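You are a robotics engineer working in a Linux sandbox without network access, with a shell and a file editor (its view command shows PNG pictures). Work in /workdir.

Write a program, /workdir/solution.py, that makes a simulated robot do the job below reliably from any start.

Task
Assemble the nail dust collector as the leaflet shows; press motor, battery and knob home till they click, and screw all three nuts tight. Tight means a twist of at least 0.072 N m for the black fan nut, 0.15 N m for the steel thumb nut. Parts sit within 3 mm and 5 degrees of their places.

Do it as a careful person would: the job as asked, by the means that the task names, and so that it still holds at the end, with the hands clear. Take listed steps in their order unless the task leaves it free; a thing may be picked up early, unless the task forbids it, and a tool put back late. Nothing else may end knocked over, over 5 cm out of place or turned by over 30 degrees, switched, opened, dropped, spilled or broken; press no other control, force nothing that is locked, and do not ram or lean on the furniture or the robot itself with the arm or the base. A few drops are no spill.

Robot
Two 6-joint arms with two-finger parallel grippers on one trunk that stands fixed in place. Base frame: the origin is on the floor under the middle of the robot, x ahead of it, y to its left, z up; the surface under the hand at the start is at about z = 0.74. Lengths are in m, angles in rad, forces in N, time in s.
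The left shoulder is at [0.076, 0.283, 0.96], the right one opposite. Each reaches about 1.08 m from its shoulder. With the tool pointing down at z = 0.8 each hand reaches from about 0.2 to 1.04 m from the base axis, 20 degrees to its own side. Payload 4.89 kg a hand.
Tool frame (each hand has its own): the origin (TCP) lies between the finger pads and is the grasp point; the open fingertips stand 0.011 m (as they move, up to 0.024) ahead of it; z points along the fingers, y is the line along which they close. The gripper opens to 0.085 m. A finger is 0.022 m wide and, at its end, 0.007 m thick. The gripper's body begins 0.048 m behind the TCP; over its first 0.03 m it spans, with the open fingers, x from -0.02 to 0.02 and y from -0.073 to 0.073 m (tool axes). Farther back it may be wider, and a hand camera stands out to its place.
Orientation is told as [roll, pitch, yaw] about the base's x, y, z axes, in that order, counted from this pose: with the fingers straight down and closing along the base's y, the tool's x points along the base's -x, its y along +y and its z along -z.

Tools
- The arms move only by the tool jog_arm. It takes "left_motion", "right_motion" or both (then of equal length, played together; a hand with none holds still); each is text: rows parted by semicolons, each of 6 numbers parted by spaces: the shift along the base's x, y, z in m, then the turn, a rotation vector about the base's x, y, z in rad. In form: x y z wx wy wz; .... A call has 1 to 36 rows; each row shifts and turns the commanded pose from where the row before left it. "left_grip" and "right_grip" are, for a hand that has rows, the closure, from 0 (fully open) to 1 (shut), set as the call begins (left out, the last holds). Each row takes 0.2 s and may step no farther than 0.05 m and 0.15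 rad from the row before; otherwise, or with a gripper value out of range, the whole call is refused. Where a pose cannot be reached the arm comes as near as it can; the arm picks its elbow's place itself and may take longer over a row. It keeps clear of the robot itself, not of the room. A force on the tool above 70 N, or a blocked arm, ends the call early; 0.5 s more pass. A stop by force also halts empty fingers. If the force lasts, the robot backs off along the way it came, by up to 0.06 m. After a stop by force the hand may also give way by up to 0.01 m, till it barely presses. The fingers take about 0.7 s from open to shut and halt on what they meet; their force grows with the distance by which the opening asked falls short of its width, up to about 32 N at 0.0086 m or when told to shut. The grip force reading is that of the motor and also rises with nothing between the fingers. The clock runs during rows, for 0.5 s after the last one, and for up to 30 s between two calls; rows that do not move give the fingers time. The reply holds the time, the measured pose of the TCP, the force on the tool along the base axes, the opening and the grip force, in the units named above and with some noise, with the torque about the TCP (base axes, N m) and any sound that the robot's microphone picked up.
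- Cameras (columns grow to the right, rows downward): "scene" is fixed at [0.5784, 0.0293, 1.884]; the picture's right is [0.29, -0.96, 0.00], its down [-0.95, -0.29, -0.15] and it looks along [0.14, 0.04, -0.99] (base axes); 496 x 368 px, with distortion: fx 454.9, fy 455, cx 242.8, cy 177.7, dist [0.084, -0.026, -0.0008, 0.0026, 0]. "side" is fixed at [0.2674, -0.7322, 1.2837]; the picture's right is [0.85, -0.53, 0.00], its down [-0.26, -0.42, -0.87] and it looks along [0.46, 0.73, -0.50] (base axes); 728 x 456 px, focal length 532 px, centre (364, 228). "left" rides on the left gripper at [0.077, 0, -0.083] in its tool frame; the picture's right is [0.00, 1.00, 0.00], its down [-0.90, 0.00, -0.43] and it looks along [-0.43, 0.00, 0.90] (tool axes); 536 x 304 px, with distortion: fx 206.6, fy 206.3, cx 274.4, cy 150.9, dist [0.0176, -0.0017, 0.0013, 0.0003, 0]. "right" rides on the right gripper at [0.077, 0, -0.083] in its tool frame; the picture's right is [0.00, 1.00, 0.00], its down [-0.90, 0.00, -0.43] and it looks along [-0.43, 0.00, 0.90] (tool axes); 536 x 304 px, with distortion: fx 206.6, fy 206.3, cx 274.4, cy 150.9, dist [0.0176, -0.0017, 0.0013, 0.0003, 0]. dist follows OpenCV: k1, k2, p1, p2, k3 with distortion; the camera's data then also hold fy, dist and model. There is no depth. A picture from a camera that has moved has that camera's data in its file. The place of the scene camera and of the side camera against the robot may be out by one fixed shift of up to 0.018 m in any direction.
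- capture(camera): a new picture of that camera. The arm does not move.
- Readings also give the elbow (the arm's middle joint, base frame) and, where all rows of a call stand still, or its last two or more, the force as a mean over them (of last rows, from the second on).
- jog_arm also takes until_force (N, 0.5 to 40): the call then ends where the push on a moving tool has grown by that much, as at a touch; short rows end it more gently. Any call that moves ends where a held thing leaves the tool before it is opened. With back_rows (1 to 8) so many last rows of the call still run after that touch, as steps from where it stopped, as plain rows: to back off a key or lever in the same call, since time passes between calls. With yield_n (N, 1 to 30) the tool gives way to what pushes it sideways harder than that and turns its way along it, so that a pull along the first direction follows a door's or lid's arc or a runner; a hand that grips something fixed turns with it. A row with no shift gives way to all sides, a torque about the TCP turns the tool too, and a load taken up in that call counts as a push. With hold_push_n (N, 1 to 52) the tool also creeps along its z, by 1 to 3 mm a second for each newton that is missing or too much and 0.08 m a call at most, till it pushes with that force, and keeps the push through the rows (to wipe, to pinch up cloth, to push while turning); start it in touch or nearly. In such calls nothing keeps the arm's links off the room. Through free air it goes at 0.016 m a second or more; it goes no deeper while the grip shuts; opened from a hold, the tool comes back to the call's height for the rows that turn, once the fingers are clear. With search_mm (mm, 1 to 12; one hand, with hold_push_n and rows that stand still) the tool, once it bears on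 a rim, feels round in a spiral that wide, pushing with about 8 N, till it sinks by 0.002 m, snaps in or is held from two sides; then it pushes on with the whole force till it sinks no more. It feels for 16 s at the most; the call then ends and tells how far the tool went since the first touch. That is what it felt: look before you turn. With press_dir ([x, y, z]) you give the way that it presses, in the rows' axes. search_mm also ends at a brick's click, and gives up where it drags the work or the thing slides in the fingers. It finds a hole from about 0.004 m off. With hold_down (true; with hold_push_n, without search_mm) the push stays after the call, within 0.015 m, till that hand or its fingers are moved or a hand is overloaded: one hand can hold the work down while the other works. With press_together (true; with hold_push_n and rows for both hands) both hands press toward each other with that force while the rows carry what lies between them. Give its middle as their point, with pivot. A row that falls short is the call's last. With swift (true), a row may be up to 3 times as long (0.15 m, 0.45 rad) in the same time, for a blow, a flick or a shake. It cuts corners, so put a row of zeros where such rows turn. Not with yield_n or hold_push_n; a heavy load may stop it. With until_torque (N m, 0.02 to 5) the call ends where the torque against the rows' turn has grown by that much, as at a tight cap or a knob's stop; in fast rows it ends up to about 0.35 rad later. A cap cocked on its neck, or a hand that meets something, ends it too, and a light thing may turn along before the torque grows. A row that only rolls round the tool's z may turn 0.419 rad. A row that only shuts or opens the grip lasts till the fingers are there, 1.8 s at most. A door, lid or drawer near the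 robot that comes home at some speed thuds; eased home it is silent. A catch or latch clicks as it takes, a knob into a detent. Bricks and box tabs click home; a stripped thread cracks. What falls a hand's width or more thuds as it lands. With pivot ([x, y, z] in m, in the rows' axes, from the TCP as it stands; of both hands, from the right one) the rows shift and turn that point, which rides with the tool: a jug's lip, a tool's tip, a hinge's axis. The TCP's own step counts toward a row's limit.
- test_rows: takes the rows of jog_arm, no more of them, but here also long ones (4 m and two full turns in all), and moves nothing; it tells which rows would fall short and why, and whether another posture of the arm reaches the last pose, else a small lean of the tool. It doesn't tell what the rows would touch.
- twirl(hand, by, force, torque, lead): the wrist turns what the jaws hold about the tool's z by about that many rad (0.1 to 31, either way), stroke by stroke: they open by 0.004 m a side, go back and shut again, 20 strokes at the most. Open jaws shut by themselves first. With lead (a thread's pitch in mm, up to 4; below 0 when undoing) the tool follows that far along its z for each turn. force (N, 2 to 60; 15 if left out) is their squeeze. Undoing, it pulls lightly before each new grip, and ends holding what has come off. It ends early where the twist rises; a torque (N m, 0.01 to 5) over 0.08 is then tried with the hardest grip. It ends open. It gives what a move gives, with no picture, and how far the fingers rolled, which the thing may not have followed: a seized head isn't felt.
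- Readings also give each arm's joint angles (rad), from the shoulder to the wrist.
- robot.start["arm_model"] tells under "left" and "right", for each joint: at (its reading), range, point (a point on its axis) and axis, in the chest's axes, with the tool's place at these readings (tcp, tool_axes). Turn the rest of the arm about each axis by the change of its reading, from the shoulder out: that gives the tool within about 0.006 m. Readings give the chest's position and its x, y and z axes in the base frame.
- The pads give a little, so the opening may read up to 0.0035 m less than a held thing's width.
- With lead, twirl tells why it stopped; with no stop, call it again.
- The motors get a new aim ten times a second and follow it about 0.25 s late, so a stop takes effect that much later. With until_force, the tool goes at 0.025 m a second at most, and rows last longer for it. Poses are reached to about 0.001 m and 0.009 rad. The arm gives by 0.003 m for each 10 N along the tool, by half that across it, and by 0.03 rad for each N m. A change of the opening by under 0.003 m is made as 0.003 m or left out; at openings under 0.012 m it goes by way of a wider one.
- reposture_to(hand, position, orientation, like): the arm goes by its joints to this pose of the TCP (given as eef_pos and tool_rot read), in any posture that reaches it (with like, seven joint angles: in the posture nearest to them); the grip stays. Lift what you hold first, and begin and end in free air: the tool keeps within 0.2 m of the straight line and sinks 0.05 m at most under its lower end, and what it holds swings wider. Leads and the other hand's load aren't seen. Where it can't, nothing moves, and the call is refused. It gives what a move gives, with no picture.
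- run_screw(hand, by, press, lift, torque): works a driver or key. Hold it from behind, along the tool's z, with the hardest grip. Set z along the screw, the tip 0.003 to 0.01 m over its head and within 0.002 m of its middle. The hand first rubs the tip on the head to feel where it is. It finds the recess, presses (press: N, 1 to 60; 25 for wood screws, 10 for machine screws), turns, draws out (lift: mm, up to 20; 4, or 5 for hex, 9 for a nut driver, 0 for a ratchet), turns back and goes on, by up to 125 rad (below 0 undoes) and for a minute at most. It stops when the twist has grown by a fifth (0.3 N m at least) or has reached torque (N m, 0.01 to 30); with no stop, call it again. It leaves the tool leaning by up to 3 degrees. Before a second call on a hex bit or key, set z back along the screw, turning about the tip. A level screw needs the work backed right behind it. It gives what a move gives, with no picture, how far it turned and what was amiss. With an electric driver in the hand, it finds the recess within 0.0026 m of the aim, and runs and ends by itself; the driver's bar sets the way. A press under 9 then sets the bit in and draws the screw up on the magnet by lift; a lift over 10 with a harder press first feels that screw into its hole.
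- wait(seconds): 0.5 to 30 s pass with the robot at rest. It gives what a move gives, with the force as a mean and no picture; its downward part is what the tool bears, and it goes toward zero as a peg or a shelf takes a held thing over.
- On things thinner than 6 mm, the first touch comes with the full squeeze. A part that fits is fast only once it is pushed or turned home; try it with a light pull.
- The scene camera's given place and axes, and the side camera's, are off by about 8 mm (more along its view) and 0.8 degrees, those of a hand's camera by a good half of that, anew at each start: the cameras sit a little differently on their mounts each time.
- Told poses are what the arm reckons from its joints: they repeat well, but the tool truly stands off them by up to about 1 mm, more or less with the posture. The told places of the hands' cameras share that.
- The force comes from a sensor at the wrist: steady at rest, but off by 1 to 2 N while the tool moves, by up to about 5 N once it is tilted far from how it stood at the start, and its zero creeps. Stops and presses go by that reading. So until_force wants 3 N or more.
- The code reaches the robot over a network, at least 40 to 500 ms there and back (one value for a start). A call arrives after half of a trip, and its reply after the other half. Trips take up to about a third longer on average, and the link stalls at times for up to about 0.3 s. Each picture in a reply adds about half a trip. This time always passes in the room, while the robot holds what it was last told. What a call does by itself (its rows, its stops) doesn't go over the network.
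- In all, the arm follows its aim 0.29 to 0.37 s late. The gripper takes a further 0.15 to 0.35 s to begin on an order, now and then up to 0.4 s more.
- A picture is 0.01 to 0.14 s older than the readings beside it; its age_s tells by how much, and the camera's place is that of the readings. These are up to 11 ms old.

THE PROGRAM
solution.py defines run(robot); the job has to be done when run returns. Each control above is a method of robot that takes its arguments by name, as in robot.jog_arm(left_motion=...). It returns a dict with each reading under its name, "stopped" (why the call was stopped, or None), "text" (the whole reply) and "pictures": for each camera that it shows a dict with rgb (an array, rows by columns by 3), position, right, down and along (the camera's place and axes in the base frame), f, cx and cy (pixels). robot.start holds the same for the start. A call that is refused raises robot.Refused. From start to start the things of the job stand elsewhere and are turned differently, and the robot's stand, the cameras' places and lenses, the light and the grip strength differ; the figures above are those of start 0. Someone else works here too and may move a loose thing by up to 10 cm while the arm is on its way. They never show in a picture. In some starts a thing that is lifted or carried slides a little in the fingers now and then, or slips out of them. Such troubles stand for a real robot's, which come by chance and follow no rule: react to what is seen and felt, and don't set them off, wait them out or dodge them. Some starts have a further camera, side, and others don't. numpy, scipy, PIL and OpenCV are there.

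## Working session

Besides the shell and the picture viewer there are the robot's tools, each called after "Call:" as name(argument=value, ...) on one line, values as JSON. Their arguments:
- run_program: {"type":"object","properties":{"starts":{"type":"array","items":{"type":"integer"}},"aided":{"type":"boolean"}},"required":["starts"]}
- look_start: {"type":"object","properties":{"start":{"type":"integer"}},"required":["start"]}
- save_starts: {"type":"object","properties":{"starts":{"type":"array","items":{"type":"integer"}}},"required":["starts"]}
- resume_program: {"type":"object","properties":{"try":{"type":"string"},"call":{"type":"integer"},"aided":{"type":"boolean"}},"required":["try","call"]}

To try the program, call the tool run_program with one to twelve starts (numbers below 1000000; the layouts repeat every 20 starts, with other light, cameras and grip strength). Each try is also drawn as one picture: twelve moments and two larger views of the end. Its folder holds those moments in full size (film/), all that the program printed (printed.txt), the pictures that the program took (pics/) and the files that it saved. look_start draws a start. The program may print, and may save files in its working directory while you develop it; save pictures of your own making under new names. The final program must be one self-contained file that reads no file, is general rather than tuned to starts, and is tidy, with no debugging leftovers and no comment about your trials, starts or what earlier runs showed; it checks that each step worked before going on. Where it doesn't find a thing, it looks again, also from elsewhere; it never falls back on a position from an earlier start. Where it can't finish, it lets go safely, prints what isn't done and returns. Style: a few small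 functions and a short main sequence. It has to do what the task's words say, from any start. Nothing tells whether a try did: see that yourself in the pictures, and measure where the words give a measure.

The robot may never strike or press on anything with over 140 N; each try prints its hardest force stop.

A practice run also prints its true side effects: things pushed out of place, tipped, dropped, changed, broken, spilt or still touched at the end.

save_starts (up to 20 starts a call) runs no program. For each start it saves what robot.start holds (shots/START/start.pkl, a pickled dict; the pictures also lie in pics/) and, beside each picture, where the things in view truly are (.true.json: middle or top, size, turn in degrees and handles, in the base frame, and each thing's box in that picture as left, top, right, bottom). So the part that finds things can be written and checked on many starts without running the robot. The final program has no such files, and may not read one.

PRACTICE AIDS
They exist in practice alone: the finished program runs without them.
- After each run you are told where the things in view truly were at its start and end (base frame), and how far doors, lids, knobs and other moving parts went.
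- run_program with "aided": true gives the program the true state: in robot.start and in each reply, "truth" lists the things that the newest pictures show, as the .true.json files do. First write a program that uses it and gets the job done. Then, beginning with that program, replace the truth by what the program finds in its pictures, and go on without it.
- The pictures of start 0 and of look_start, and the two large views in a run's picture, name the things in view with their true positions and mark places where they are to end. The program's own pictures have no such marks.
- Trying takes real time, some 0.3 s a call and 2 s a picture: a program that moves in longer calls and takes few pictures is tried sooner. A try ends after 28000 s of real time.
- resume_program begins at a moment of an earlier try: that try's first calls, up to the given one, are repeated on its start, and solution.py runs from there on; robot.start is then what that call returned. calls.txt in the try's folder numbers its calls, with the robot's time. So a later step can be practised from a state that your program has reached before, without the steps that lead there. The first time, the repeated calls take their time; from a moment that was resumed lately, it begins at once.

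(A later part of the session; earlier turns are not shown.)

```bash
cd /workdir; ls; ls runs | tail -20; wc -l src/*.py; diff -r /tmp/src_026 src | head -400
```

```text
__pycache__
dev
lg
mk
pics
py
runs
shots
solution.py
src
start0
stp
v
026_start91
026_start92
026_start93
026_start94
027_start100
027_start101
027_start102
027_start103
027_start104
027_start95
027_start96
027_start97
027_start98
027_start99
028_start100
028_start101
028_start104
028_start95
028_start97
028_start99
  149 src/10_geometry.py
  181 src/20_vision.py
  206 src/22_find.py
   95 src/25_models.py
  193 src/30_hand.py
  293 src/40_bench.py
  406 src/50_job.py
 1523 total
diff -r /tmp/src_026/10_geometry.py src/10_geometry.py
122a123,125
>     def behind(self, screens):
>         return Shape(self.solids, self.marks, self.screens + screens, 3)
> 
diff -r /tmp/src_026/22_find.py src/22_find.py
202,204c202,206
<     best = best_of(judged(views, kind, Pose(x[:3] - R @ shape.middle - Z * lower, R))
<                    for R, lower in product(turns, (0, 7 * MM)))
<     return best_of([best, judged(views, kind, best.pose)])
---
>     pose = best_of(judged(views, kind, Pose(x[:3] - R @ shape.middle - Z * lower, R))
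>                    for R, lower in product(turns, (0, 7 * MM))).pose
>     if kind.handle and pose.R[2, 2] < -0.2:    # its bare underside fits the outline of the top just as well
>         pose = pose @ Pose(Z * kind.shelves[0] * MM, turn(X * math.pi))
>     return judged(views, kind, pose)
diff -r /tmp/src_026/25_models.py src/25_models.py
41c41
<               spacing=2),
---
>               [at(plate(39.2, 60.6), 0.7)[::-1]], spacing=2),
80a81,83
> 
>     def seated(self, pieces):
>         return [points + np.multiply(self.seat, MM) for points in pieces]
diff -r /tmp/src_026/30_hand.py src/30_hand.py
58c58
<         self.load = None
---
>         self.load, self.snags = None, 0
93,94c93
<             load = self.let_go(16 * MM)
<             raise Trouble(f"the {load.kind.name} slipped out", Thing(load.kind, self.pose @ load.pose))
---
>             raise self.give_up_load("slipped out")
119c118,119
<                 raise Trouble(stopped)
---
>                 self.snags += 1
>                 raise self.give_up_load("is caught on something") if self.load and self.snags > 1 else Trouble(stopped)
153a154,157
> 
>     def give_up_load(self, why):
>         load = self.let_go(16 * MM)
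>         return Trouble(f"the {load.kind.name} {why}", Thing(load.kind, self.pose @ load.pose))
diff -r /tmp/src_026/40_bench.py src/40_bench.py
57c57
<         """Takes the hand to the goal by a short and low way that keeps clear of the leaflet."""
---
>         """Takes the hand to the goal by a short and low way, clear of the leaflet and, with a nut, of the open bay."""
60,62c60,66
<             return 1000 * (0.02 - room).clip(0).sum() + sum(pose.p[2] - TABLE for pose in way)
< 
<         ways = [self.way(hand, [hand.aim.moved(-X * back), goal.moved(-X * back), goal]) for back in (0, 0.05, 0.12)]
---
>             bay = self.housing.pose(np.r_[BAY, DECK] * MM)
>             over_bay = sum(math.dist(pose.p[:2], bay[:2]) < 0.06 for pose in way if small)
>             return 1000 * (0.02 - room).clip(0).sum() + over_bay + sum(pose.p[2] - TABLE for pose in way)
> 
>         small = hand.load and hand.load.kind.name.endswith("nut")
>         ways = [self.way(hand, [hand.aim.moved(-X * first), goal.moved(-X * last), goal])
>                 for first, last in ((0, 0), (0.05, 0.05), (0, 0.12), (0.12, 0.12))]
100,101c104,105
<                 return
<         raise Trouble("the housing is not to be seen")
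---
>                 return True
>         return False
128c132
<     def refit_housing(self, views, least):
---
>     def refit_housing(self, views, least, cover=()):
130c134
<         shape, was = self.housing.kind.shape, self.housing.pose
---
>         shape, was = self.housing.kind.shape.behind([*cover]), self.housing.pose
141,142c145,146
<     def see_housing(self, hand):
<         """Looks where exactly the housing stands now; returns the pictures."""
---
>     def see_housing(self, hand, cover=()):
>         """Looks where exactly the housing stands now, under the covering solids; returns the pictures."""
145,146c149,150
<             if self.refit_housing(views, least):
<                 return views
---
>             if self.refit_housing(views, least, cover):
>                 break
148c152
<         raise Trouble("the housing is not to be made out")
---
>         return views
185,186c189,190
<             if not self.housing:
<                 self.find_housing(hand)
---
>             if not (self.housing or self.find_housing(hand)):
>                 raise Trouble("the housing is not to be seen")
222c226
<         """Yields matches for a small part that may have fallen on or into something near the place."""
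---
>         """Yields matches for a part that may have fallen on or into something near the place."""
240,241c244,247
<         elif found.score < 0.45:
<             found = best_of([found, judged(views, kind, seat), *self.fallen(views, thing, place)])
---
>         if found.score < 0.45:
>             found = best_of([found, judged(views, kind, seat, [seat.p[2]]), *self.fallen(views, thing, place)])
>         if step.twist and math.dist(found.middle, seat(kind.shape.middle)) < 6 * MM:    # it stands on its thread
>             return replace(found, pose=upright(*seat.p[:2], found.pose.p[2]))
279,280c285,286
<         kind, part, seat = self.housing.kind, step.kind, upright(*np.multiply(step.seat, MM))
<         shape, solids = kind.shape, [seat(solid) for solid in part.shape.solids]
---
>         kind, part = self.housing.kind, step.kind
>         shape, solids = kind.shape, step.seated(part.shape.solids)
282c288
<             shape = Shape(shape.solids + solids, shape.marks + [seat(mark) for mark in part.shape.marks], shape.screens, 3)
---
>             shape = Shape(shape.solids + solids, shape.marks + step.seated(part.shape.marks), shape.screens, 3)
284,285c290
<             screens = [solids.pop(part.handle), *([np.vstack(solids)] if solids else [])]
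<             shape = Shape(shape.solids, shape.marks, shape.screens + screens, 3)
---
>             shape = shape.behind([solids.pop(part.handle), *([np.vstack(solids)] if solids else [])])
diff -r /tmp/src_026/50_job.py src/50_job.py
17,19c17,19
< def righting(lean):
<     """The wrist's pitch that stands a load upright, or as nearly as may be."""
<     return np.clip(-lean, LEAST_PITCH, MOST_PITCH)
---
> def righting(kind, lean):
>     """The wrist's pitch that stands a load upright, or as nearly as may be; a long one on end leaves room for more."""
>     return np.clip(-lean, LEAST_PITCH - 0.35 * (kind.large and lean > 2), MOST_PITCH)
36a37
>     pitches = LEAST_PITCH + 0.2 * np.arange(9 if kind.large else 8)
39c40
<         for pitch in np.linspace(LEAST_PITCH, MOST_PITCH, 8) if abs(y[2]) < 0.3 and width < 0.07 else ():
---
>         for pitch in pitches if abs(y[2]) < 0.3 and width < 0.07 else ():
41,42c42,43
<             price = base + 40 * abs(y[2]) + 5 * (pitch ** 2 + righting(lean) ** 2)
<             price += 120 * max(0, abs(lean + righting(lean)) - 0.25)
---
>             price = base + 40 * abs(y[2]) + 5 * (pitch ** 2 + righting(kind, lean) ** 2)
>             price += 120 * max(0, abs(lean + righting(kind, lean)) - 0.25)
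131a133
>     pitch = righting(load.kind, math.atan2(up[0], up[2]))
133c135
<              for R in (facing(yaw, righting(math.atan2(up[0], up[2]))) for yaw in np.linspace(-1.5, 1.5, 7))]
---
>              for R in (facing(yaw, pitch) for yaw in np.linspace(-1.5, 1.5, 7))]
261a264,265
>         if step.twist and height(hand, tool) < 1.8:
>             raise misfit(hand, "slides over the thread")
302,303d305
<     if height(hand, tool) < 1.8:
<         raise misfit(hand, "slides over the thread")
331,332c333,334
<     views = bench.see_housing(hand)
<     seat, shape = bench.seat(step), step.kind.shape
---
>     shape = step.kind.shape
>     views, seat = bench.see_housing(hand, step.seated(shape.solids)), bench.seat(step)
355c357,360
<     tool = bring_in(bench, hand, step)
---
>     tool = seated_tool(bench, hand, step)
>     on_its_thread = step.twist and math.dist(hand.pose.p, tool.p) < 7 * MM
>     if not on_its_thread:
>         tool = bring_in(bench, hand, step)
```

```bash
cd /workdir; cat src/10_geometry.py src/25_models.py src/30_hand.py
```

```text
import math
from dataclasses import dataclass, replace
from functools import cache, cached_property
from itertools import product

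import cv2
import numpy as np
from scipy.optimize import differential_evolution
from scipy.spatial import ConvexHull
from scipy.spatial.transform import Rotation

MM = 0.001
X, Y, Z = np.eye(3)


# ---------------------------------------------------------------- geometry

def turn(vector):
    return Rotation.from_rotvec(vector).as_matrix()


def turn_of(matrix):
    return Rotation.from_matrix(matrix).as_rotvec()


def unit(v):
    return v / (np.linalg.norm(v, axis=-1, keepdims=True) + 1e-12)


def wrap(angle, period=2 * math.pi):
    return (angle + period / 2) % period - period / 2


@dataclass
class Pose:
    p: np.ndarray
    R: np.ndarray

    def __call__(self, points):
        return np.asarray(points) @ self.R.T + self.p

    def __matmul__(self, other):
        return Pose(self(other.p), self.R @ other.R)

    def inverse(self):
        return Pose(-self.p @ self.R, self.R.T)

    def moved(self, shift):
        return Pose(self.p + shift, self.R)

    def turned(self, vector):
        return Pose(self.p, turn(vector) @ self.R)

    @property
    def yaw(self):
        return math.atan2(self.R[1, 0] - self.R[0, 1], self.R[0, 0] + self.R[1, 1])

    @property
    def tilt(self):
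        return math.acos(np.clip(self.R[2, 2], -1, 1))


def upright(x, y, z, yaw=0.0):
    return Pose(np.array([x, y, z], float), turn(Z * yaw))


def disc(radius, x=0, y=0, sides=28):
    a = np.arange(sides) * 2 * math.pi / sides
    return np.c_[x + radius * np.cos(a), y + radius * np.sin(a)]


def plate(length, width, x=0, y=0, corner=0, steps=5):
    """A rectangle's outline, its corners cut (steps=1) or rounded."""
    a = np.linspace(0, math.pi / 2, steps + 1 if corner else 1)
    q = np.c_[length / 2 + corner * (np.cos(a) - 1), width / 2 + corner * (np.sin(a) - 1)]
    return np.vstack([q, q[::-1] * [-1, 1], -q, q[::-1] * [1, -1]]) + [x, y]


def at(outline, z):
    return np.c_[outline, np.full(len(outline), z)] * MM


def prism(outline, low, high):
    return np.vstack([at(outline, low), at(outline, high)])


def beyond(planes, points):
    return (points @ planes[:, :-1].T + planes[:, -1]).max(1)


class Shape:
    """A thing's edges, from convex solids and flat marks; screens only hide edges."""

    def __init__(self, solids=(), marks=(), screens=(), spacing=1.5):
        self.solids, self.marks, self.screens = list(solids), list(marks), list(screens)
        edges, self.hulls = [], []
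        for k, points in enumerate([*solids, *screens]):
            hull = ConvexHull(points)
            self.hulls.append(np.unique(hull.equations.round(7), axis=0))
            normals = hull.equations[:, :3]
            for i, j in np.argwhere(hull.neighbors > np.arange(len(normals))[:, None]):
                a, b = points[np.delete(hull.simplices[i], j)]
                n, m = normals[i], normals[hull.neighbors[i, j]]
                if k < len(solids) and n @ m < 0.9999:
                    edges.append((a, b, n, m))
        for mark in marks:
            n = unit(np.cross(mark[1] - mark[0], mark[2] - mark[1]))
            edges += [(a, b, n, n) for a, b in zip(mark, np.roll(mark, -1, 0))]
        rows = []
        for a, b, n, m in edges:
            length = np.linalg.norm(b - a)
            count = max(1, round(length / (spacing * MM)))
            rows += [np.r_[a + (b - a) * (i + 0.5) / count, (b - a) / length, n, m, length / count]
                     for i in range(count)]
        self.points, self.tangents, self.n, self.m, self.lengths = np.hsplit(np.array(rows), [3, 6, 9, 12])
        crease = (self.n * self.m).sum(1)
        self.sharp = (crease < 0.8) | (crease > 0.9999)
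        self.corners = np.vstack([*solids, *screens, *marks])
        self.bounds = np.unique(ConvexHull(self.corners).equations.round(7), axis=0)
        self.middle = (self.corners.min(0) + self.corners.max(0)) / 2
        self.radius = np.linalg.norm((self.corners - self.middle)[:, :2], axis=1).max()

    def behind(self, screens):
        return Shape(self.solids, self.marks, self.screens + screens, 3)

    def distance(self, points):
        """How far the points are outside the shape's convex wrapping."""
        return beyond(self.bounds, points)

    def clearance(self, points):
        """The least distance of the points from the solids themselves, 0.01 at most."""
        near = points[self.distance(points) < 0.01]
        return min(beyond(planes, near).min(initial=0.01) for planes in self.hulls)

    def hides(self, points, eye, depth=0.4 * MM):
        rays, hidden = unit(eye - points), np.zeros(len(points), bool)
        for planes in self.hulls:
            slope = rays @ planes[:, :3].T
            t = -(points @ planes[:, :3].T + planes[:, 3]) / np.where(abs(slope) < 1e-9, 1e-9, slope)
            enter = np.where(slope <= -1e-9, t, 0).max(1).clip(0)
            hidden |= np.where(slope > -1e-9, t, 9).min(1) - enter > depth
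        return hidden

    def visible(self, eye, most=9999):
        rays = unit(eye - self.points)
        front, other = (self.n * rays).sum(1) > 0.03, (self.m * rays).sum(1) > 0.03
        index = np.flatnonzero((front ^ other) | (front & self.sharp))
        index = index[::len(index) // most + 1]
        return index[~self.hides(self.points[index] + rays[index] * 0.2 * MM, eye)]


# ---------------------------------------------------------------- the kit (mm, z up from each foot)

WELL, BAY, DIAL, STUD_Y, DECK = (-42, 0), (72.4, 23.6), (72.1, -54.9), 73, 70

DECK_MARKS = [at(plate(224, 164, corner=10), DECK), at(plate(40.2, 60.2, *BAY), DECK)] + [
    at(disc(1.2, DIAL[0] + 18 * math.cos(a), DIAL[1] + 18 * math.sin(a), 8), DECK)
    for a in np.radians([-30, 10, 50, 90, 130])]
WELL_MARKS = [at(plate(124.3, 124.3, *WELL), DECK)]
SOCKET_MARKS = [at(plate(47, 47, *WELL, 10.8, 1), 9), at(plate(38.3, 38.3, *WELL, 8.2, 1), 9)]
WELL_WALLS = [prism(plate(10, 130, WELL[0] + s * 62), 2, 61) for s in (-1, 1)] + [
    prism(plate(130, 10, WELL[0], s * 62), 2, 61) for s in (-1, 1)]
STUDS = [prism(disc(2.5, WELL[0], s * STUD_Y, 12), DECK, 99) for s in (-1, 1)]
CASE = [prism(plate(*block), 0, DECK)
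        for block in ((7.6, 164, -108.2), (91.6, 164, 66.2), (224, 19.6, 0, -72.2), (224, 19.6, 0, 72.2))]
HOUSING = Shape(STUDS, DECK_MARKS + WELL_MARKS + SOCKET_MARKS, WELL_WALLS + CASE, spacing=3)
BLADE = np.array([[25, 6.5, 11.8], [25, -6.5, 0], [51.7, -11, 0], [51.7, 11, 11.8]])
BLADES = [np.vstack([BLADE + [0, 0.6, -0.6], BLADE - [0, 0.6, -0.6]]) * MM @ turn(Z * k * math.pi / 4)
          for k in range(8)]
SLOPE = Pose(np.zeros(3), turn(X * math.pi / 3))
PANELS = [SLOPE(at(plate(100.5, 88, 100.5 * i - 151, 88 * j + 52), 0)) for i in range(4) for j in range(3)]
SHEET = SLOPE(at(plate(420, 303, 0, 151.5), 0))
ANY_LEAN = (0, 0.6, math.pi / 2)


def bore(radius, low, high):
    return [at(disc(radius, sides=14), high), at(disc(radius, sides=14), low)[::-1]]


SHAPES = dict(
    housing=HOUSING,
    leaflet=Shape([], [SHEET, *PANELS], [np.vstack([SHEET, at(plate(420, 193, 0, 96.5), 0)])], 10),
    board=Shape([prism(plate(260, 260, corner=6), 0, 8)], spacing=6),
    grille=Shape([prism(plate(140, 164, corner=9), 0, 20), prism(plate(47, 14.5), 20, 33)],
                 [at(plate(126, 126), 20)] + [at(disc(2.8, 0, s * STUD_Y, 14), 20) for s in (-1, 1)], spacing=3),
    filter=Shape([prism(plate(124, 124), 0, 11.5), prism(plate(14, 40), 11.5, 23.5)],
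                 [at(plate(49, 112, s * 31.5), 11.5) for s in (-1, 1)], spacing=3),
    impeller=Shape([prism(disc(26), 0, 11), prism(disc(12.6), 11, 25.5), *BLADES], bore(2.6, 0, 25.5), spacing=2.5),
    pad=Shape([np.vstack([prism(plate(55.5, 95.5, corner=11.7), 0.8, 18), at(plate(46.8, 86.5, corner=7.7), 28)])],
              [at(plate(39.2, 60.6), 0.7)[::-1]], spacing=2),
    battery=Shape([prism(plate(37.8, 59.8), 1.8, 42.5)], [at(plate(26.9, 45), 44.5)], spacing=2),
    motor=Shape([prism(plate(37.6, 37.6, corner=8, steps=1), 0, 16), prism(disc(2.5, sides=12), 18, 43)],
                [at(disc(11.7), 18)]),
    knob=Shape([prism(disc(12.7), 0, 15)]),
    fan_nut=Shape([prism(disc(9.7), 1.2, 13)], bore(3.1, 1.2, 13)),
    thumb_nut=Shape([np.vstack([at(disc(11.6), 0.3), at(disc(11.1), 13)])], bore(2.8, 0.3, 13)))

# The parts are sought in this order, the least mistakable first.
KINDS = {name: Kind(name, SHAPES[name], *looks, **more) for name, looks, more in [
    ("housing", ("white", 2 * math.pi), dict(shelves=(3, 10, DECK + 1))),
    ("leaflet", ("white", 2 * math.pi), {}),
    ("board", ("wood", math.pi / 2), {}),
    ("grille", ("copper", math.pi, (0, 0.5)), dict(handle=1, shelves=(20,))),
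    ("filter", ("green", math.pi, (0, 0.6)), dict(handle=1, shelves=(11.5,))),
    ("impeller", ("blue", math.pi / 4, (0, 0.6)), dict(handle=1, shelves=(11.8,))),
    ("pad", ("pink", math.pi, (0, 0.2, 0.8, math.pi / 2)), dict(shelves=(28,))),
    ("battery", ("battery", math.pi, (0, 0.35, math.pi / 2)), dict(two_faced=True)),
    ("motor", ("steel", math.pi / 2, (0, 0.3, math.pi / 2, 2.12)), dict(share=0.1)),
    ("knob", ("copper", 0, ANY_LEAN), dict(two_faced=True)),
    ("fan_nut", ("black", 0, ANY_LEAN), dict(two_faced=True, share=0.5)),
    ("thumb_nut", ("steel", 0, ANY_LEAN), dict(two_faced=True))]}


@dataclass(eq=False)
class Step:
    """One part of the leaflet's order. Lengths are in mm."""
    name: str
    seat: tuple         # its foot in the housing's frame
    width: float        # between the fingers
    tips: float         # the fingertips above its foot
    meets: float        # how far above the seat it may first touch
    rests: float = 0    # how far above the seat it stops once it has found its way in
    across: float = 0   # the way the fingers close, from its own x (rad)
    click: bool = False
    twist: float = 0    # the least twist of a tight nut (N m)

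    @property
    def kind(self):
        return KINDS[self.name]

    def seated(self, pieces):
        return [points + np.multiply(self.seat, MM) for points in pieces]


STEPS = [Step("motor", (*WELL, 7), 38, 8, 6, 1.5, click=True),
         Step("impeller", (*WELL, 16.5), 25.6, 14, 28),
         Step("fan_nut", (*WELL, 42.5), 19.8, 3, 9, 4.5, twist=0.072),
         Step("filter", (*WELL, 61.3), 14, 13, 9),
         Step("grille", (*WELL, DECK), 14, 22, 30, across=math.pi / 2),
         Step("thumb_nut", (WELL[0], -STUD_Y, 90), 24, 2.5, 10, 4.5, twist=0.15),
         Step("thumb_nut", (WELL[0], STUD_Y, 90), 24, 2.5, 10, 4.5, twist=0.15),
         Step("battery", (*BAY, 40), 38, 33, 30, 10, click=True),
         Step("pad", (*BAY, DECK), 56, 10, 1),
         Step("knob", (*DIAL, DECK), 26, 5, 11, 2, click=True)]


# ---------------------------------------------------------------- the hands

DOWN = np.diag([-1.0, 1.0, -1.0])
CAMERA = Pose(np.array([0.07686, 0, -0.0831]),
              Rotation.from_matrix([[0, -0.9027, -0.4302], [1, 0, 0], [0, -0.4302, 0.9027]]).as_matrix())
OPEN = 0.0851
WRIST, REACH = 0.242, 0.805
SWING = 2.35
GIVE = 0.45 * MM    # how far the arm yields to one newton along the tool
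STILL = np.zeros(6)


class Trouble(Exception):
    def __init__(self, why, dropped=None):
        super().__init__(why)
        self.dropped = dropped


def tip_reach(opening):
    """How far the fingertips stand ahead of the TCP."""
    return np.interp(opening / MM, [0, 25, 38, 48, 59, 72, 85], [24, 23.8, 22.7, 21.3, 19.1, 15.6, 10.9]) * MM


def finger_solids(opening):
    w, tip = opening / MM / 2, tip_reach(opening) / MM
    for s in (-1, 1):
        yield prism(plate(22, 7, 0, s * (w + 3.5)), tip - 38, tip)
        yield np.vstack([at(plate(15, 6, 0, s * (w + 7)), tip - 6),
                         prism(plate(28, 22, 0, s * (w + 13)), tip - 58, tip - 38)])
        yield np.vstack([prism(plate(30, 14, 0, s * (w + 23)), tip - 52, tip - 44), at(plate(40, 52, 0, s * 48), -70)])


@cache
def hand_points(opening):
    """Points all over the fingers, the wrist and the camera, in the tool's frame."""
    wrist, camera = prism(disc(45, sides=8), -220, -75), prism(plate(44, 44, 80), -125, -72)
    return Shape([*finger_solids(opening), wrist, camera], spacing=6).points


def facing(yaw, pitch=0.0):
    return turn(Z * yaw) @ turn(Y * pitch) @ DOWN


def heading(tool_R):
    return Pose(None, tool_R @ DOWN).yaw


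class Hand:
    """One arm with its gripper and camera; its load is a thing in the tool's frame."""

    def __init__(self, robot, side, sounds):
        self.robot, self.side, self.sounds = robot, side, sounds
        self.sign = 1 if side == "left" else -1
        self.shoulder = np.add(robot.start["chest position"], robot.start["arm_model"][side]["point"][0])
        self.mount, self.white, self.camera_offsets, self.casts = upright(0, 0, 0), None, [], []
        self.load, self.snags = None, 0
        self.read(robot.start)
        self.aim = self.pose

    def call(self, control, **arguments):
        try:
            reply = control(**arguments)
        except self.robot.Refused as refusal:
            raise Trouble(refusal)
        self.sounds.extend(sound for sound in ("snap", "pop") if sound in str(reply.get("heard")))
        return reply

    def read(self, reply):
        rot = Rotation.from_euler("xyz", reply[self.side + "_tool_rot"]).as_matrix()
        self.pose = Pose(np.array(reply[self.side + "_eef_pos"], float), rot @ DOWN)
        self.opening = reply[self.side + "_grip_width"]
        self.force = np.array(reply[self.side + "_wrist_force"], float)
        self.twist = reply[self.side + "_wrist_torque"][2]

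    def jog(self, rows, opening=None, **options):
        """Plays the rows; returns why they were stopped, or None."""
        if opening is not None:
            options[self.side + "_grip"] = float(np.clip(1 - opening / OPEN, 0, 1))
        options[self.side + "_motion"] = "; ".join(" ".join(f"{v:.5f}" for v in row) for row in rows)
        reply = self.call(self.robot.jog_arm, **options)
        self.read(reply)
        for row in rows:
            self.aim = self.aim.moved(row[:3]).turned(row[3:])
        if reply["stopped"]:
            self.aim = self.pose
        elif "hold_push_n" in options:
            self.aim = self.pose.moved(-Z * self.force[2] * GIVE)
        elif np.any(rows) and not np.any(rows[-1]):
            self.aim = self.aim.moved(0.4 * (self.pose.p - self.aim.p)).turned(0.4 * turn_of(self.pose.R @ self.aim.R.T))
        if self.load and (self.opening < 8 * MM or "left the tool" in str(reply["stopped"])):
            raise self.give_up_load("slipped out")
        return reply["stopped"]

    def poses_along(self, goals, step):
        """A way through the goals; the wrist turns by way of straight ahead, never past its end."""
        poses = [self.aim]
        for goal in goals:
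            here = poses[-1]
            yaw, swing = heading(here.R), heading(goal.R) - heading(here.R)
            lean = turn(-Z * yaw) @ here.R
            tip, shift = turn_of(turn(-Z * (yaw + swing)) @ goal.R @ lean.T), goal.p - here.p
            count = math.ceil(max(np.linalg.norm(shift) / step, math.hypot(swing, *tip) / 0.135) - 1e-6)
            poses += [Pose(here.p + shift * t, turn(Z * (yaw + swing * t)) @ turn(tip * t) @ lean)
                      for t in np.linspace(0, 1, count + 1)[1:]]
        return poses

    def rows_along(self, goals, step):
        poses = self.poses_along(goals, step)
        return [np.r_[b.p - a.p, turn_of(b.R @ a.R.T)] for a, b in zip(poses, poses[1:])]

    def go(self, *goals, step=0.04, opening=None):
        rows = self.rows_along(goals, step) + [STILL]
        for i in range(0, len(rows), 36):
            stopped = self.jog(rows[i:i + 36], opening)
            if stopped:
                self.snags += 1
                raise self.give_up_load("is caught on something") if self.load and self.snags > 1 else Trouble(stopped)

    def feel(self, goal, force=5, step=1.5 * MM):
        """Moves gently toward the goal; tells whether it touched something."""
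        rows = self.rows_along([goal], step) or [STILL]
        return any(self.jog(rows[i:i + 36], until_force=force) for i in range(0, len(rows), 36))

    def push(self, force, **search):
        self.jog([STILL] * 10, hold_push_n=force, **search)

    def press(self, force):
        """Pushes hard, and eases off again."""
        self.push(force)
        self.push(4)

    def roll(self, angle, **options):
        """Turns about the tool's own axis, clockwise from above; returns why it was stopped, or None."""
        count = max(1, math.ceil(abs(angle) / 0.4))
        return self.jog([np.r_[0, 0, 0, self.aim.R[:, 2] * angle / count]] * count, **options)

    def rest_twist(self):
        """The twist that the sensor reads while the fingers hold nothing."""
        readings = []
        for _ in range(4):
            self.jog([STILL])
            readings.append(self.twist)
        return np.mean(readings)

    def set_opening(self, opening):
        self.jog([STILL] * 4, opening)

    def let_go(self, gap=8 * MM):
        load, self.load = self.load, None
        self.set_opening(self.opening + gap)
        return load

    def give_up_load(self, why):
        load = self.let_go(16 * MM)
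        return Trouble(f"the {load.kind.name} {why}", Thing(load.kind, self.pose @ load.pose))

    def body(self):
        """Points all over the hand and its load, in the tool's frame."""
        points = hand_points(round(self.opening, 2))
        return np.vstack([points, self.load.corners, self.load.pose(self.load.kind.shape.points)]) if self.load else points

    def bearing(self, pose):
        """The way in which the arm points when the tool has this pose."""
        x, y, _ = pose(-Z * WRIST) - self.shoulder
        return math.atan2(y, x) + self.sign * math.asin(0.134 / max(0.134, math.hypot(x, y)))

    def joints(self, pose):
        """The wrist's three joints when the tool has this pose; the forearm ends at the last."""
        across = turn(Z * self.bearing(pose)) @ Y
        return np.cumsum([pose(-Z * WRIST), -0.1 * unit(np.cross(pose.R[:, 2], across)), 0.127 * self.sign * across], 0)

    def stretch(self, pose):
        return np.linalg.norm(self.joints(pose)[-1] - self.shoulder)

    def leftmost(self, pose):
        return max(self.joints(pose)[-1, 1] + 0.054, pose(self.body())[:, 1].max())

    def within_reach(self, pose):
        way = (self.shoulder - pose.p) * [1, 1, 0]
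        return pose.moved(unit(way) * max(0, self.stretch(pose) - REACH + 0.02))

    def look(self):
        view = View(self.call(self.robot.capture, camera=self.side)["pictures"][self.side], self)
        self.camera_offsets.append(view.told.p - self.pose(CAMERA.p))
        view.told = view.told.moved(-np.median(self.camera_offsets[-9:], axis=0))
        view.tool = view.told @ CAMERA.inverse()
        view.free[-len(view.free) // 9:] = 0
        view.blank(*(view.tool(solid) for solid in finger_solids(self.opening)))
        self.casts.append(view.cast())
        self.white = np.median(self.casts[:9], axis=0)
        return view
```

```bash
cd /workdir; cat src/40_bench.py
```

```text
# ---------------------------------------------------------------- what stands where

OVER_ALL = TABLE + 0.12
HIGH = TABLE + 0.31
AROUND_HOUSING = [((0, 0.08), 0.22, 0, 0.1), ((0, -0.08), 0.22, 0, 0.1), ((0, 0), 0.2, -1.4, 0),
                  ((0, 0), 0.2, 0, -0.45), ((0, 0), 0.2, 1.4, 0.3), ((0.02, 0), 0.18, 0, 0.44)]
AROUND_PART = [(0.9, -0.25), (-0.9, -0.25), (0, 0.25), (1.4, 0.15), (-1.4, 0.15), (0, 0.6),
               (2.0, -0.1), (-2.0, -0.1), (0.2, -0.15), (0.7, 0.4), (-0.7, 0.4)]


class Bench:
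    """The table as last seen, and the moves that need to know of it."""

    def __init__(self, robot):
        sounds = []
        self.hands = [Hand(robot, side, sounds) for side in ("right", "left")]
        self.hand = self.housing = self.leaflet = None
        self.boards, self.loose, self.done, self.decoys, self.fumbles = [], [], [], [], []
        self.wall, self.surveys = math.inf, 0

    @property
    def fixtures(self):
        return [thing for thing in (self.housing, self.leaflet, *self.boards) if thing]

    def seat(self, step):
        return self.housing.pose @ upright(*np.multiply(step.seat, MM))

    def park(self, hand):
        self.travel(hand, Pose(np.array([0.45, 0.38 * hand.sign, HIGH]), DOWN), OPEN)

    def use(self, hand):
        if self.hand not in (None, hand):
            self.park(self.hand)
        self.hand = hand
        return hand

    def rise(self, points):
        """How far the points have to go up, or may come down, to pass just over what is near them."""
        shortfall = TABLE - points[:, 2].min()
        for thing in [self.housing, *self.boards, *self.loose]:
            near = beyond(ConvexHull(thing.corners[:, :2]).equations, points[:, :2]) < 0.025
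            shortfall = max(shortfall, thing.top - points[near, 2].min(initial=math.inf))
        return shortfall + 0.015

    def way(self, hand, corners):
        """Poses along the corners: an empty hand goes over everything, a load no higher than it must."""
        body, poses = hand.body(), hand.poses_along(corners, 0.02 if hand.load else 0.035)
        over_all = max([OVER_ALL, *(thing.top + 0.015 for thing in self.loose)])
        needed = [pose.p[2] + (self.rise(pose(body)) if hand.load else max(0, over_all - pose(body)[:, 2].min()))
                  for pose in poses]
        heights = np.minimum(np.maximum.accumulate(needed), np.maximum.accumulate(needed[::-1])[::-1])
        return [pose.moved(Z * (z - pose.p[2])) for pose, z in zip(poses, heights)]

    def travel(self, hand, goal, opening=None):
        """Takes the hand to the goal by a short and low way, clear of the leaflet and, with a nut, of the open bay."""
        def price(way):
            room = np.array([self.leaflet.distance(pose(hand.body())).min() for pose in way])
            bay = self.housing.pose(np.r_[BAY, DECK] * MM)
            over_bay = sum(math.dist(pose.p[:2], bay[:2]) < 0.06 for pose in way if small)
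            return 1000 * (0.02 - room).clip(0).sum() + over_bay + sum(pose.p[2] - TABLE for pose in way)

        small = hand.load and hand.load.kind.name.endswith("nut")
        ways = [self.way(hand, [hand.aim.moved(-X * first), goal.moved(-X * last), goal])
                for first, last in ((0, 0), (0.05, 0.05), (0, 0.12), (0.12, 0.12))]
        way = min(ways, key=price) if self.leaflet else ways[0]
        if way[0].p[2] > hand.aim.p[2] + MM:
            hand.go(way[0], step=0.015)
        hand.go(*way[1:], step=0.025 if hand.load else 0.045, opening=opening)
        if abs(way[-1].p[2] - goal.p[2]) > MM:
            hand.go(goal, step=0.015)

    def look_from(self, hand, pose):
        while hand.leftmost(pose) > self.wall - 0.025:
            pose = pose.moved(-Y * 0.005)
        pose = hand.within_reach(pose)
        while self.leaflet and self.leaflet.distance(pose(hand_points(OPEN))).min() < 0.02:
            pose = pose.moved([-0.01, 0, 0.005])
        self.travel(hand, pose, OPEN)
        return hand.look()

    def screened(self, views):
        """The pictures, marked as taken with the housing standing where it does."""
        for view in views:
            view.screen = self.housing
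        return views

    def look_at(self, hand, point, distance, yaw, pitch):
        R = facing(yaw, pitch)
        return self.look_from(hand, Pose(point - R @ CAMERA(Z * distance), R))

    def look_down(self, hand, places, yaw=0.0):
        return [self.look_from(hand, Pose(np.array([np.clip(x, 0.33, 0.82), y * hand.sign, HIGH]), facing(yaw, 0.15)))
                for x, y in places]

    def find_housing(self, hand):
        kind = self.housing.kind if self.housing else KINDS["housing"]
        for y, yaw in ((0.1, 0), (0.0, 0.5), (0.05, -0.5)):
            views = self.look_down(hand, [(x, y) for x in (0.45, 0.62, 0.79)], yaw)
            found = recognise(views, kind, [[0.3, -0.35], [1.1, 0.35]], floors=[TABLE], least=0.45)
            if found:
                self.housing = replace(found, pose=upright(*found.pose.p[:2], TABLE, found.pose.yaw), views=())
                return True
        return False

    def find_wall(self, hand):
        """The wall at the table's left end shows as a dark seam."""
        x, ys = self.housing.pose.p[0], np.arange(0.4, 0.85, 0.002)
        view, = self.look_down(hand, [(x - 0.22, 0.27)])
        grid = np.stack(np.meshgrid(np.arange(x - 0.3, x + 0.05, 0.005), ys, TABLE), -1).reshape(-1, 3)
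        px = view.project(grid).reshape(len(ys), -1, 2)
        light, seen = np.log(view.sample(view.image, px).mean(2)), view.sample(view.free, px, cv2.BORDER_CONSTANT)
        dip = ((np.minimum(light[12:], light[:-12]) - light[6:-6]).clip(-0.03, 0.03) * seen[12:] * seen[:-12]).mean(1)
        if dip.max() > 0.005:
            self.wall = ys[6 + dip.argmax()]

    def calibrate(self, hand):
        """Learns how the hand's camera sits on its mount, from pictures all round the housing; returns their match."""
        middle = self.housing.pose(Z * 0.06)
        views = [self.look_at(hand, middle + [x, y * hand.sign, 0], *how) for (x, y), *how in AROUND_HOUSING]
        fits = []
        for depth in (0, 0.01, -0.01):
            hand.mount, pose = upright(0, 0, depth), self.housing.pose
            for _ in range(2):
                pose = fit(views, HOUSING, pose, ON_TABLE, (14, 12, 10, 8, 6, 4, 3, 2, 2, 2), eye=hand)
            fits.append((edge_match(views, HOUSING, pose), hand.mount, pose))
        match, hand.mount, pose = max(fits, key=lambda found: found[0])
        self.housing = replace(self.housing, pose=upright(*pose.p[:2], TABLE, pose.yaw), views=views[2:])
        return match

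    def refit_housing(self, views, least, cover=()):
        """Follows the housing where it has slid a little; tells whether it was made out."""
        shape, was = self.housing.kind.shape.behind([*cover]), self.housing.pose
        turns = [turn(Z * yaw) @ was.R for yaw in np.arange(-0.12, 0.13, 0.03)]
        pose = max((fit(views, shape, start, RESTING, (7, 5, 4, 3, 2, 2))
                    for start in [was, *guesses(views, shape, turns, self.housing.middle, 0.02, [TABLE])[:2]]),
                   key=lambda pose: edge_match(views, shape, pose))
        matches = [edge_match([view], shape, pose) for view in views]
        if min(matches) < 0.25 or np.mean(matches) < least:
            return False
        self.housing = replace(self.housing, pose=upright(*pose.p[:2], TABLE, pose.yaw), views=views)
        return True

    def see_housing(self, hand, cover=()):
        """Looks where exactly the housing stands now, under the covering solids; returns the pictures."""
        for least in (0.42, 0.25, 0.25):
            views = [self.look_at(hand, self.housing.pose(Z * 0.06), 0.21, *how) for how in ((0.7, 0), (-0.7, 0.3))]
            if self.refit_housing(views, least, cover):
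                break
            self.find_housing(hand)
        return views

    def survey(self, hand):
        x, shift = self.housing.pose.p[0], 0.03 * (self.surveys % 3)
        places = [(x - 0.25, 0.36), (x - 0.07, 0.4), (x + 0.12, 0.36), (x + 0.12, 0.12), (x - 0.07, 0.08), (x - 0.25, 0.12)]
        return self.screened(self.look_down(hand, np.add(places, [-shift, shift])))

    def find_leaflet(self, views):
        kind, point = KINDS["leaflet"], self.housing.pose.p + [0.25, 0, 0.1]
        near = sorted(views, key=lambda view: np.linalg.norm(view.tool.p - point))[:4]
        facing_us = [turn(Z * (yaw - math.pi / 2)) for yaw in np.arange(-0.3, 0.31, 0.02)]
        poses = [fit(near, kind.shape, pose, ON_TABLE, (9, 7, 5, 4, 3, 2, 2))
                 for pose in guesses(near, kind.shape, facing_us, point, 0.16, [TABLE])[:3]]
        self.leaflet = best_of(Thing(kind, pose, edge_match(near, kind.shape, pose)) for pose in poses)

    def find_boards(self, views):
        for side in (-0.68, 0.68):
            half = self.housing.pose.p[:2] + np.sort([[-0.36, 0], [0.28, side]], axis=0)
            self.boards += filter(None, [recognise(views, KINDS["board"], half, floors=[TABLE])])

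    def known_besides(self, kind):
        return [self.leaflet, *self.loose, *(decoy for decoy in self.decoys[-2:] if decoy.kind is kind)]

    def take_stock(self, views):
        """Finds the parts that are still to be fitted."""
        self.loose, self.surveys = [], self.surveys + 1
        area = self.housing.pose.p[:2] + [[-0.36, -0.68], [0.28, 0.68]]
        for step in sorted(STEPS[len(self.done):], key=lambda step: list(KINDS).index(step.name)):
            others = [self.housing, *self.known_besides(step.kind)]
            self.loose += filter(None, [recognise(views, step.kind, area, others, least=0.22)])

    def get_to_know(self):
        for hand in self.hands:
            self.park(hand)
        views = []
        for hand in self.hands:
            self.use(hand)
            if not (self.housing or self.find_housing(hand)):
                raise Trouble("the housing is not to be seen")
            if self.calibrate(hand) < 0.52:
                hand.mount = upright(0, 0, 0)
                self.find_housing(hand)
                if self.calibrate(hand) < 0.4:
                    raise Trouble(f"the {hand.side} camera does not make out the housing")
            if hand.side == "left":
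                self.find_wall(hand)
            views += self.survey(hand)
        self.find_leaflet(views)
        self.find_boards(views)
        self.take_stock(views)

    def whereabouts(self, kind):
        """The likeliest place of such a part; where the table shows none, it may lie on the housing."""
        if all(thing.kind is not kind for thing in self.loose):
            order = sorted(self.hands, key=lambda hand: hand is not self.hand)
            self.take_stock([view for hand in order for view in self.survey(self.use(hand))])
        things = [thing for thing in self.loose if thing.kind is kind]
        if not things:
            self.decoys = []
        return max(things, key=lambda thing: thing.score or 1, default=Thing(kind, self.housing.pose.moved(Z * DECK * MM)))

    def forget(self, thing):
        self.loose = [other for other in self.loose if other is not thing]

    def look_round(self, hand, thing, skip):
        """Three pictures of the thing's place, from sides where the housing doesn't hide it."""
        for z in (0.08, 0.11) if thing.kind.large and thing.middle[2] > TABLE + 0.05 else (0.015, 0.045, 0.11):
            point = np.r_[thing.middle[:2], TABLE + z]
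            sides = [how for how in AROUND_PART if not self.housing.hides(point, point - facing(*how) @ CAMERA.R[:, 2])]
            if len(sides) > 2:
                break
        return self.screened([self.look_at(hand, point, 0.23, *sides[(3 * skip + i) % len(sides)]) for i in range(3)])

    def fallen(self, views, thing, place):
        """Yields matches for a part that may have fallen on or into something near the place."""
        kind = thing.kind
        others = self.known_besides(kind) + [Thing(kind, self.seat(step)) for step in self.done if step.kind is kind]
        for host in (self.housing, *self.loose):
            for shelf in host.kind.shelves if host.distance(place[None]) < (0 if thing.score else 0.05) else ():
                yield recognise(views, kind, [host.corners.min(0), host.corners.max(0)],
                                [other for other in others if other is not host], [host.pose.p[2] + shelf * MM], 0.45)

    def search(self, views, thing):
        """The thing where it was or near there: on the table, or else on or in something that stands there."""
        kind, place, step = thing.kind, np.r_[thing.middle[:2], TABLE + 4 * MM], STEPS[len(self.done)]
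        area, seat = place[:2] + [[-0.15], [0.15]], self.seat(step).moved(Z * step.rests * MM)
        floors = FLOORS if any(board.distance(place[None]) < 0 for board in self.boards) else FLOORS[::-1]
        found = judged(views, kind, thing.pose, floors)
        if found.score < SURE:
            found = best_of([found, recognise(views, kind, area, [self.housing, *self.known_besides(kind)], floors)])
        if found.score < SURE and kind.large:
            found = best_of([found, tumbled(views, kind, area)])
        if found.score < 0.45:
            found = best_of([found, judged(views, kind, seat, [seat.p[2]]), *self.fallen(views, thing, place)])
        if step.twist and math.dist(found.middle, seat(kind.shape.middle)) < 6 * MM:    # it stands on its thread
            return replace(found, pose=upright(*seat.p[:2], found.pose.p[2]))
        turned_over = kind.two_faced and not thing.score and found.pose.R[:, 2] @ thing.pose.R[:, 2] < -0.1
        return found.flipped() if turned_over else found

    def inspect(self, hand, thing):
        """Looks at a loose thing from close by; returns it as it lies now, or None."""
        self.forget(thing)
        misses, guess = len(self.fumbles), thing
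        for _ in range(4):
            seen = self.search(self.look_round(hand, guess, misses), guess)
            if seen.score < LIKELY:
                misses, guess = misses + 1, thing
            elif math.dist(seen.middle[:2], guess.middle[:2]) > 0.03:
                guess = replace(seen, score=thing.score)
            else:
                self.loose.append(seen)
                return seen
        self.decoys += [thing] * bool(thing.score)
        return None

    def fumbled(self, thing, tool, why):
        """Notes a grasp that failed; after three, the thing is taken to be something else."""
        self.fumbles.append(tool)
        if len(self.fumbles) % 3 == 0:
            self.forget(thing)
            self.decoys.append(thing)
        return Trouble(f"the {thing.kind.name} {why}")

    def free_spot(self, radius):
        """A place in front of the housing with room for a thing of this radius."""
        x, y, _ = self.housing.pose.p
        spots = np.mgrid[x - 0.3 + radius:x - 0.1:0.01, y - 0.18:y + 0.18:0.01, TABLE:TABLE + 1].reshape(3, -1).T
        room = np.min([thing.distance(spots + Z * 4 * MM) for thing in self.fixtures + self.loose], axis=0)
        return spots[np.argmax(room.clip(0, radius + 0.07) - 0.1 * abs(spots[:, 1]) - 0.02 * abs(spots[:, 0] - x + 0.21))]

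    def record(self, step):
        """From now on the part belongs to the housing's shape."""
        self.done.append(step)
        kind, part = self.housing.kind, step.kind
        shape, solids = kind.shape, step.seated(part.shape.solids)
        if part.name == "grille":
            shape = Shape(shape.solids + solids, shape.marks + step.seated(part.shape.marks), shape.screens, 3)
        else:
            shape = shape.behind([solids.pop(part.handle), *([np.vstack(solids)] if solids else [])])
        uncovered = [z for z in kind.shelves if z > step.seat[2] or not part.shelves]
        shelves = (*uncovered, *(step.seat[2] + z for z in part.shelves))
        self.housing = replace(self.housing, kind=replace(kind, shape=shape, shelves=shelves))
```

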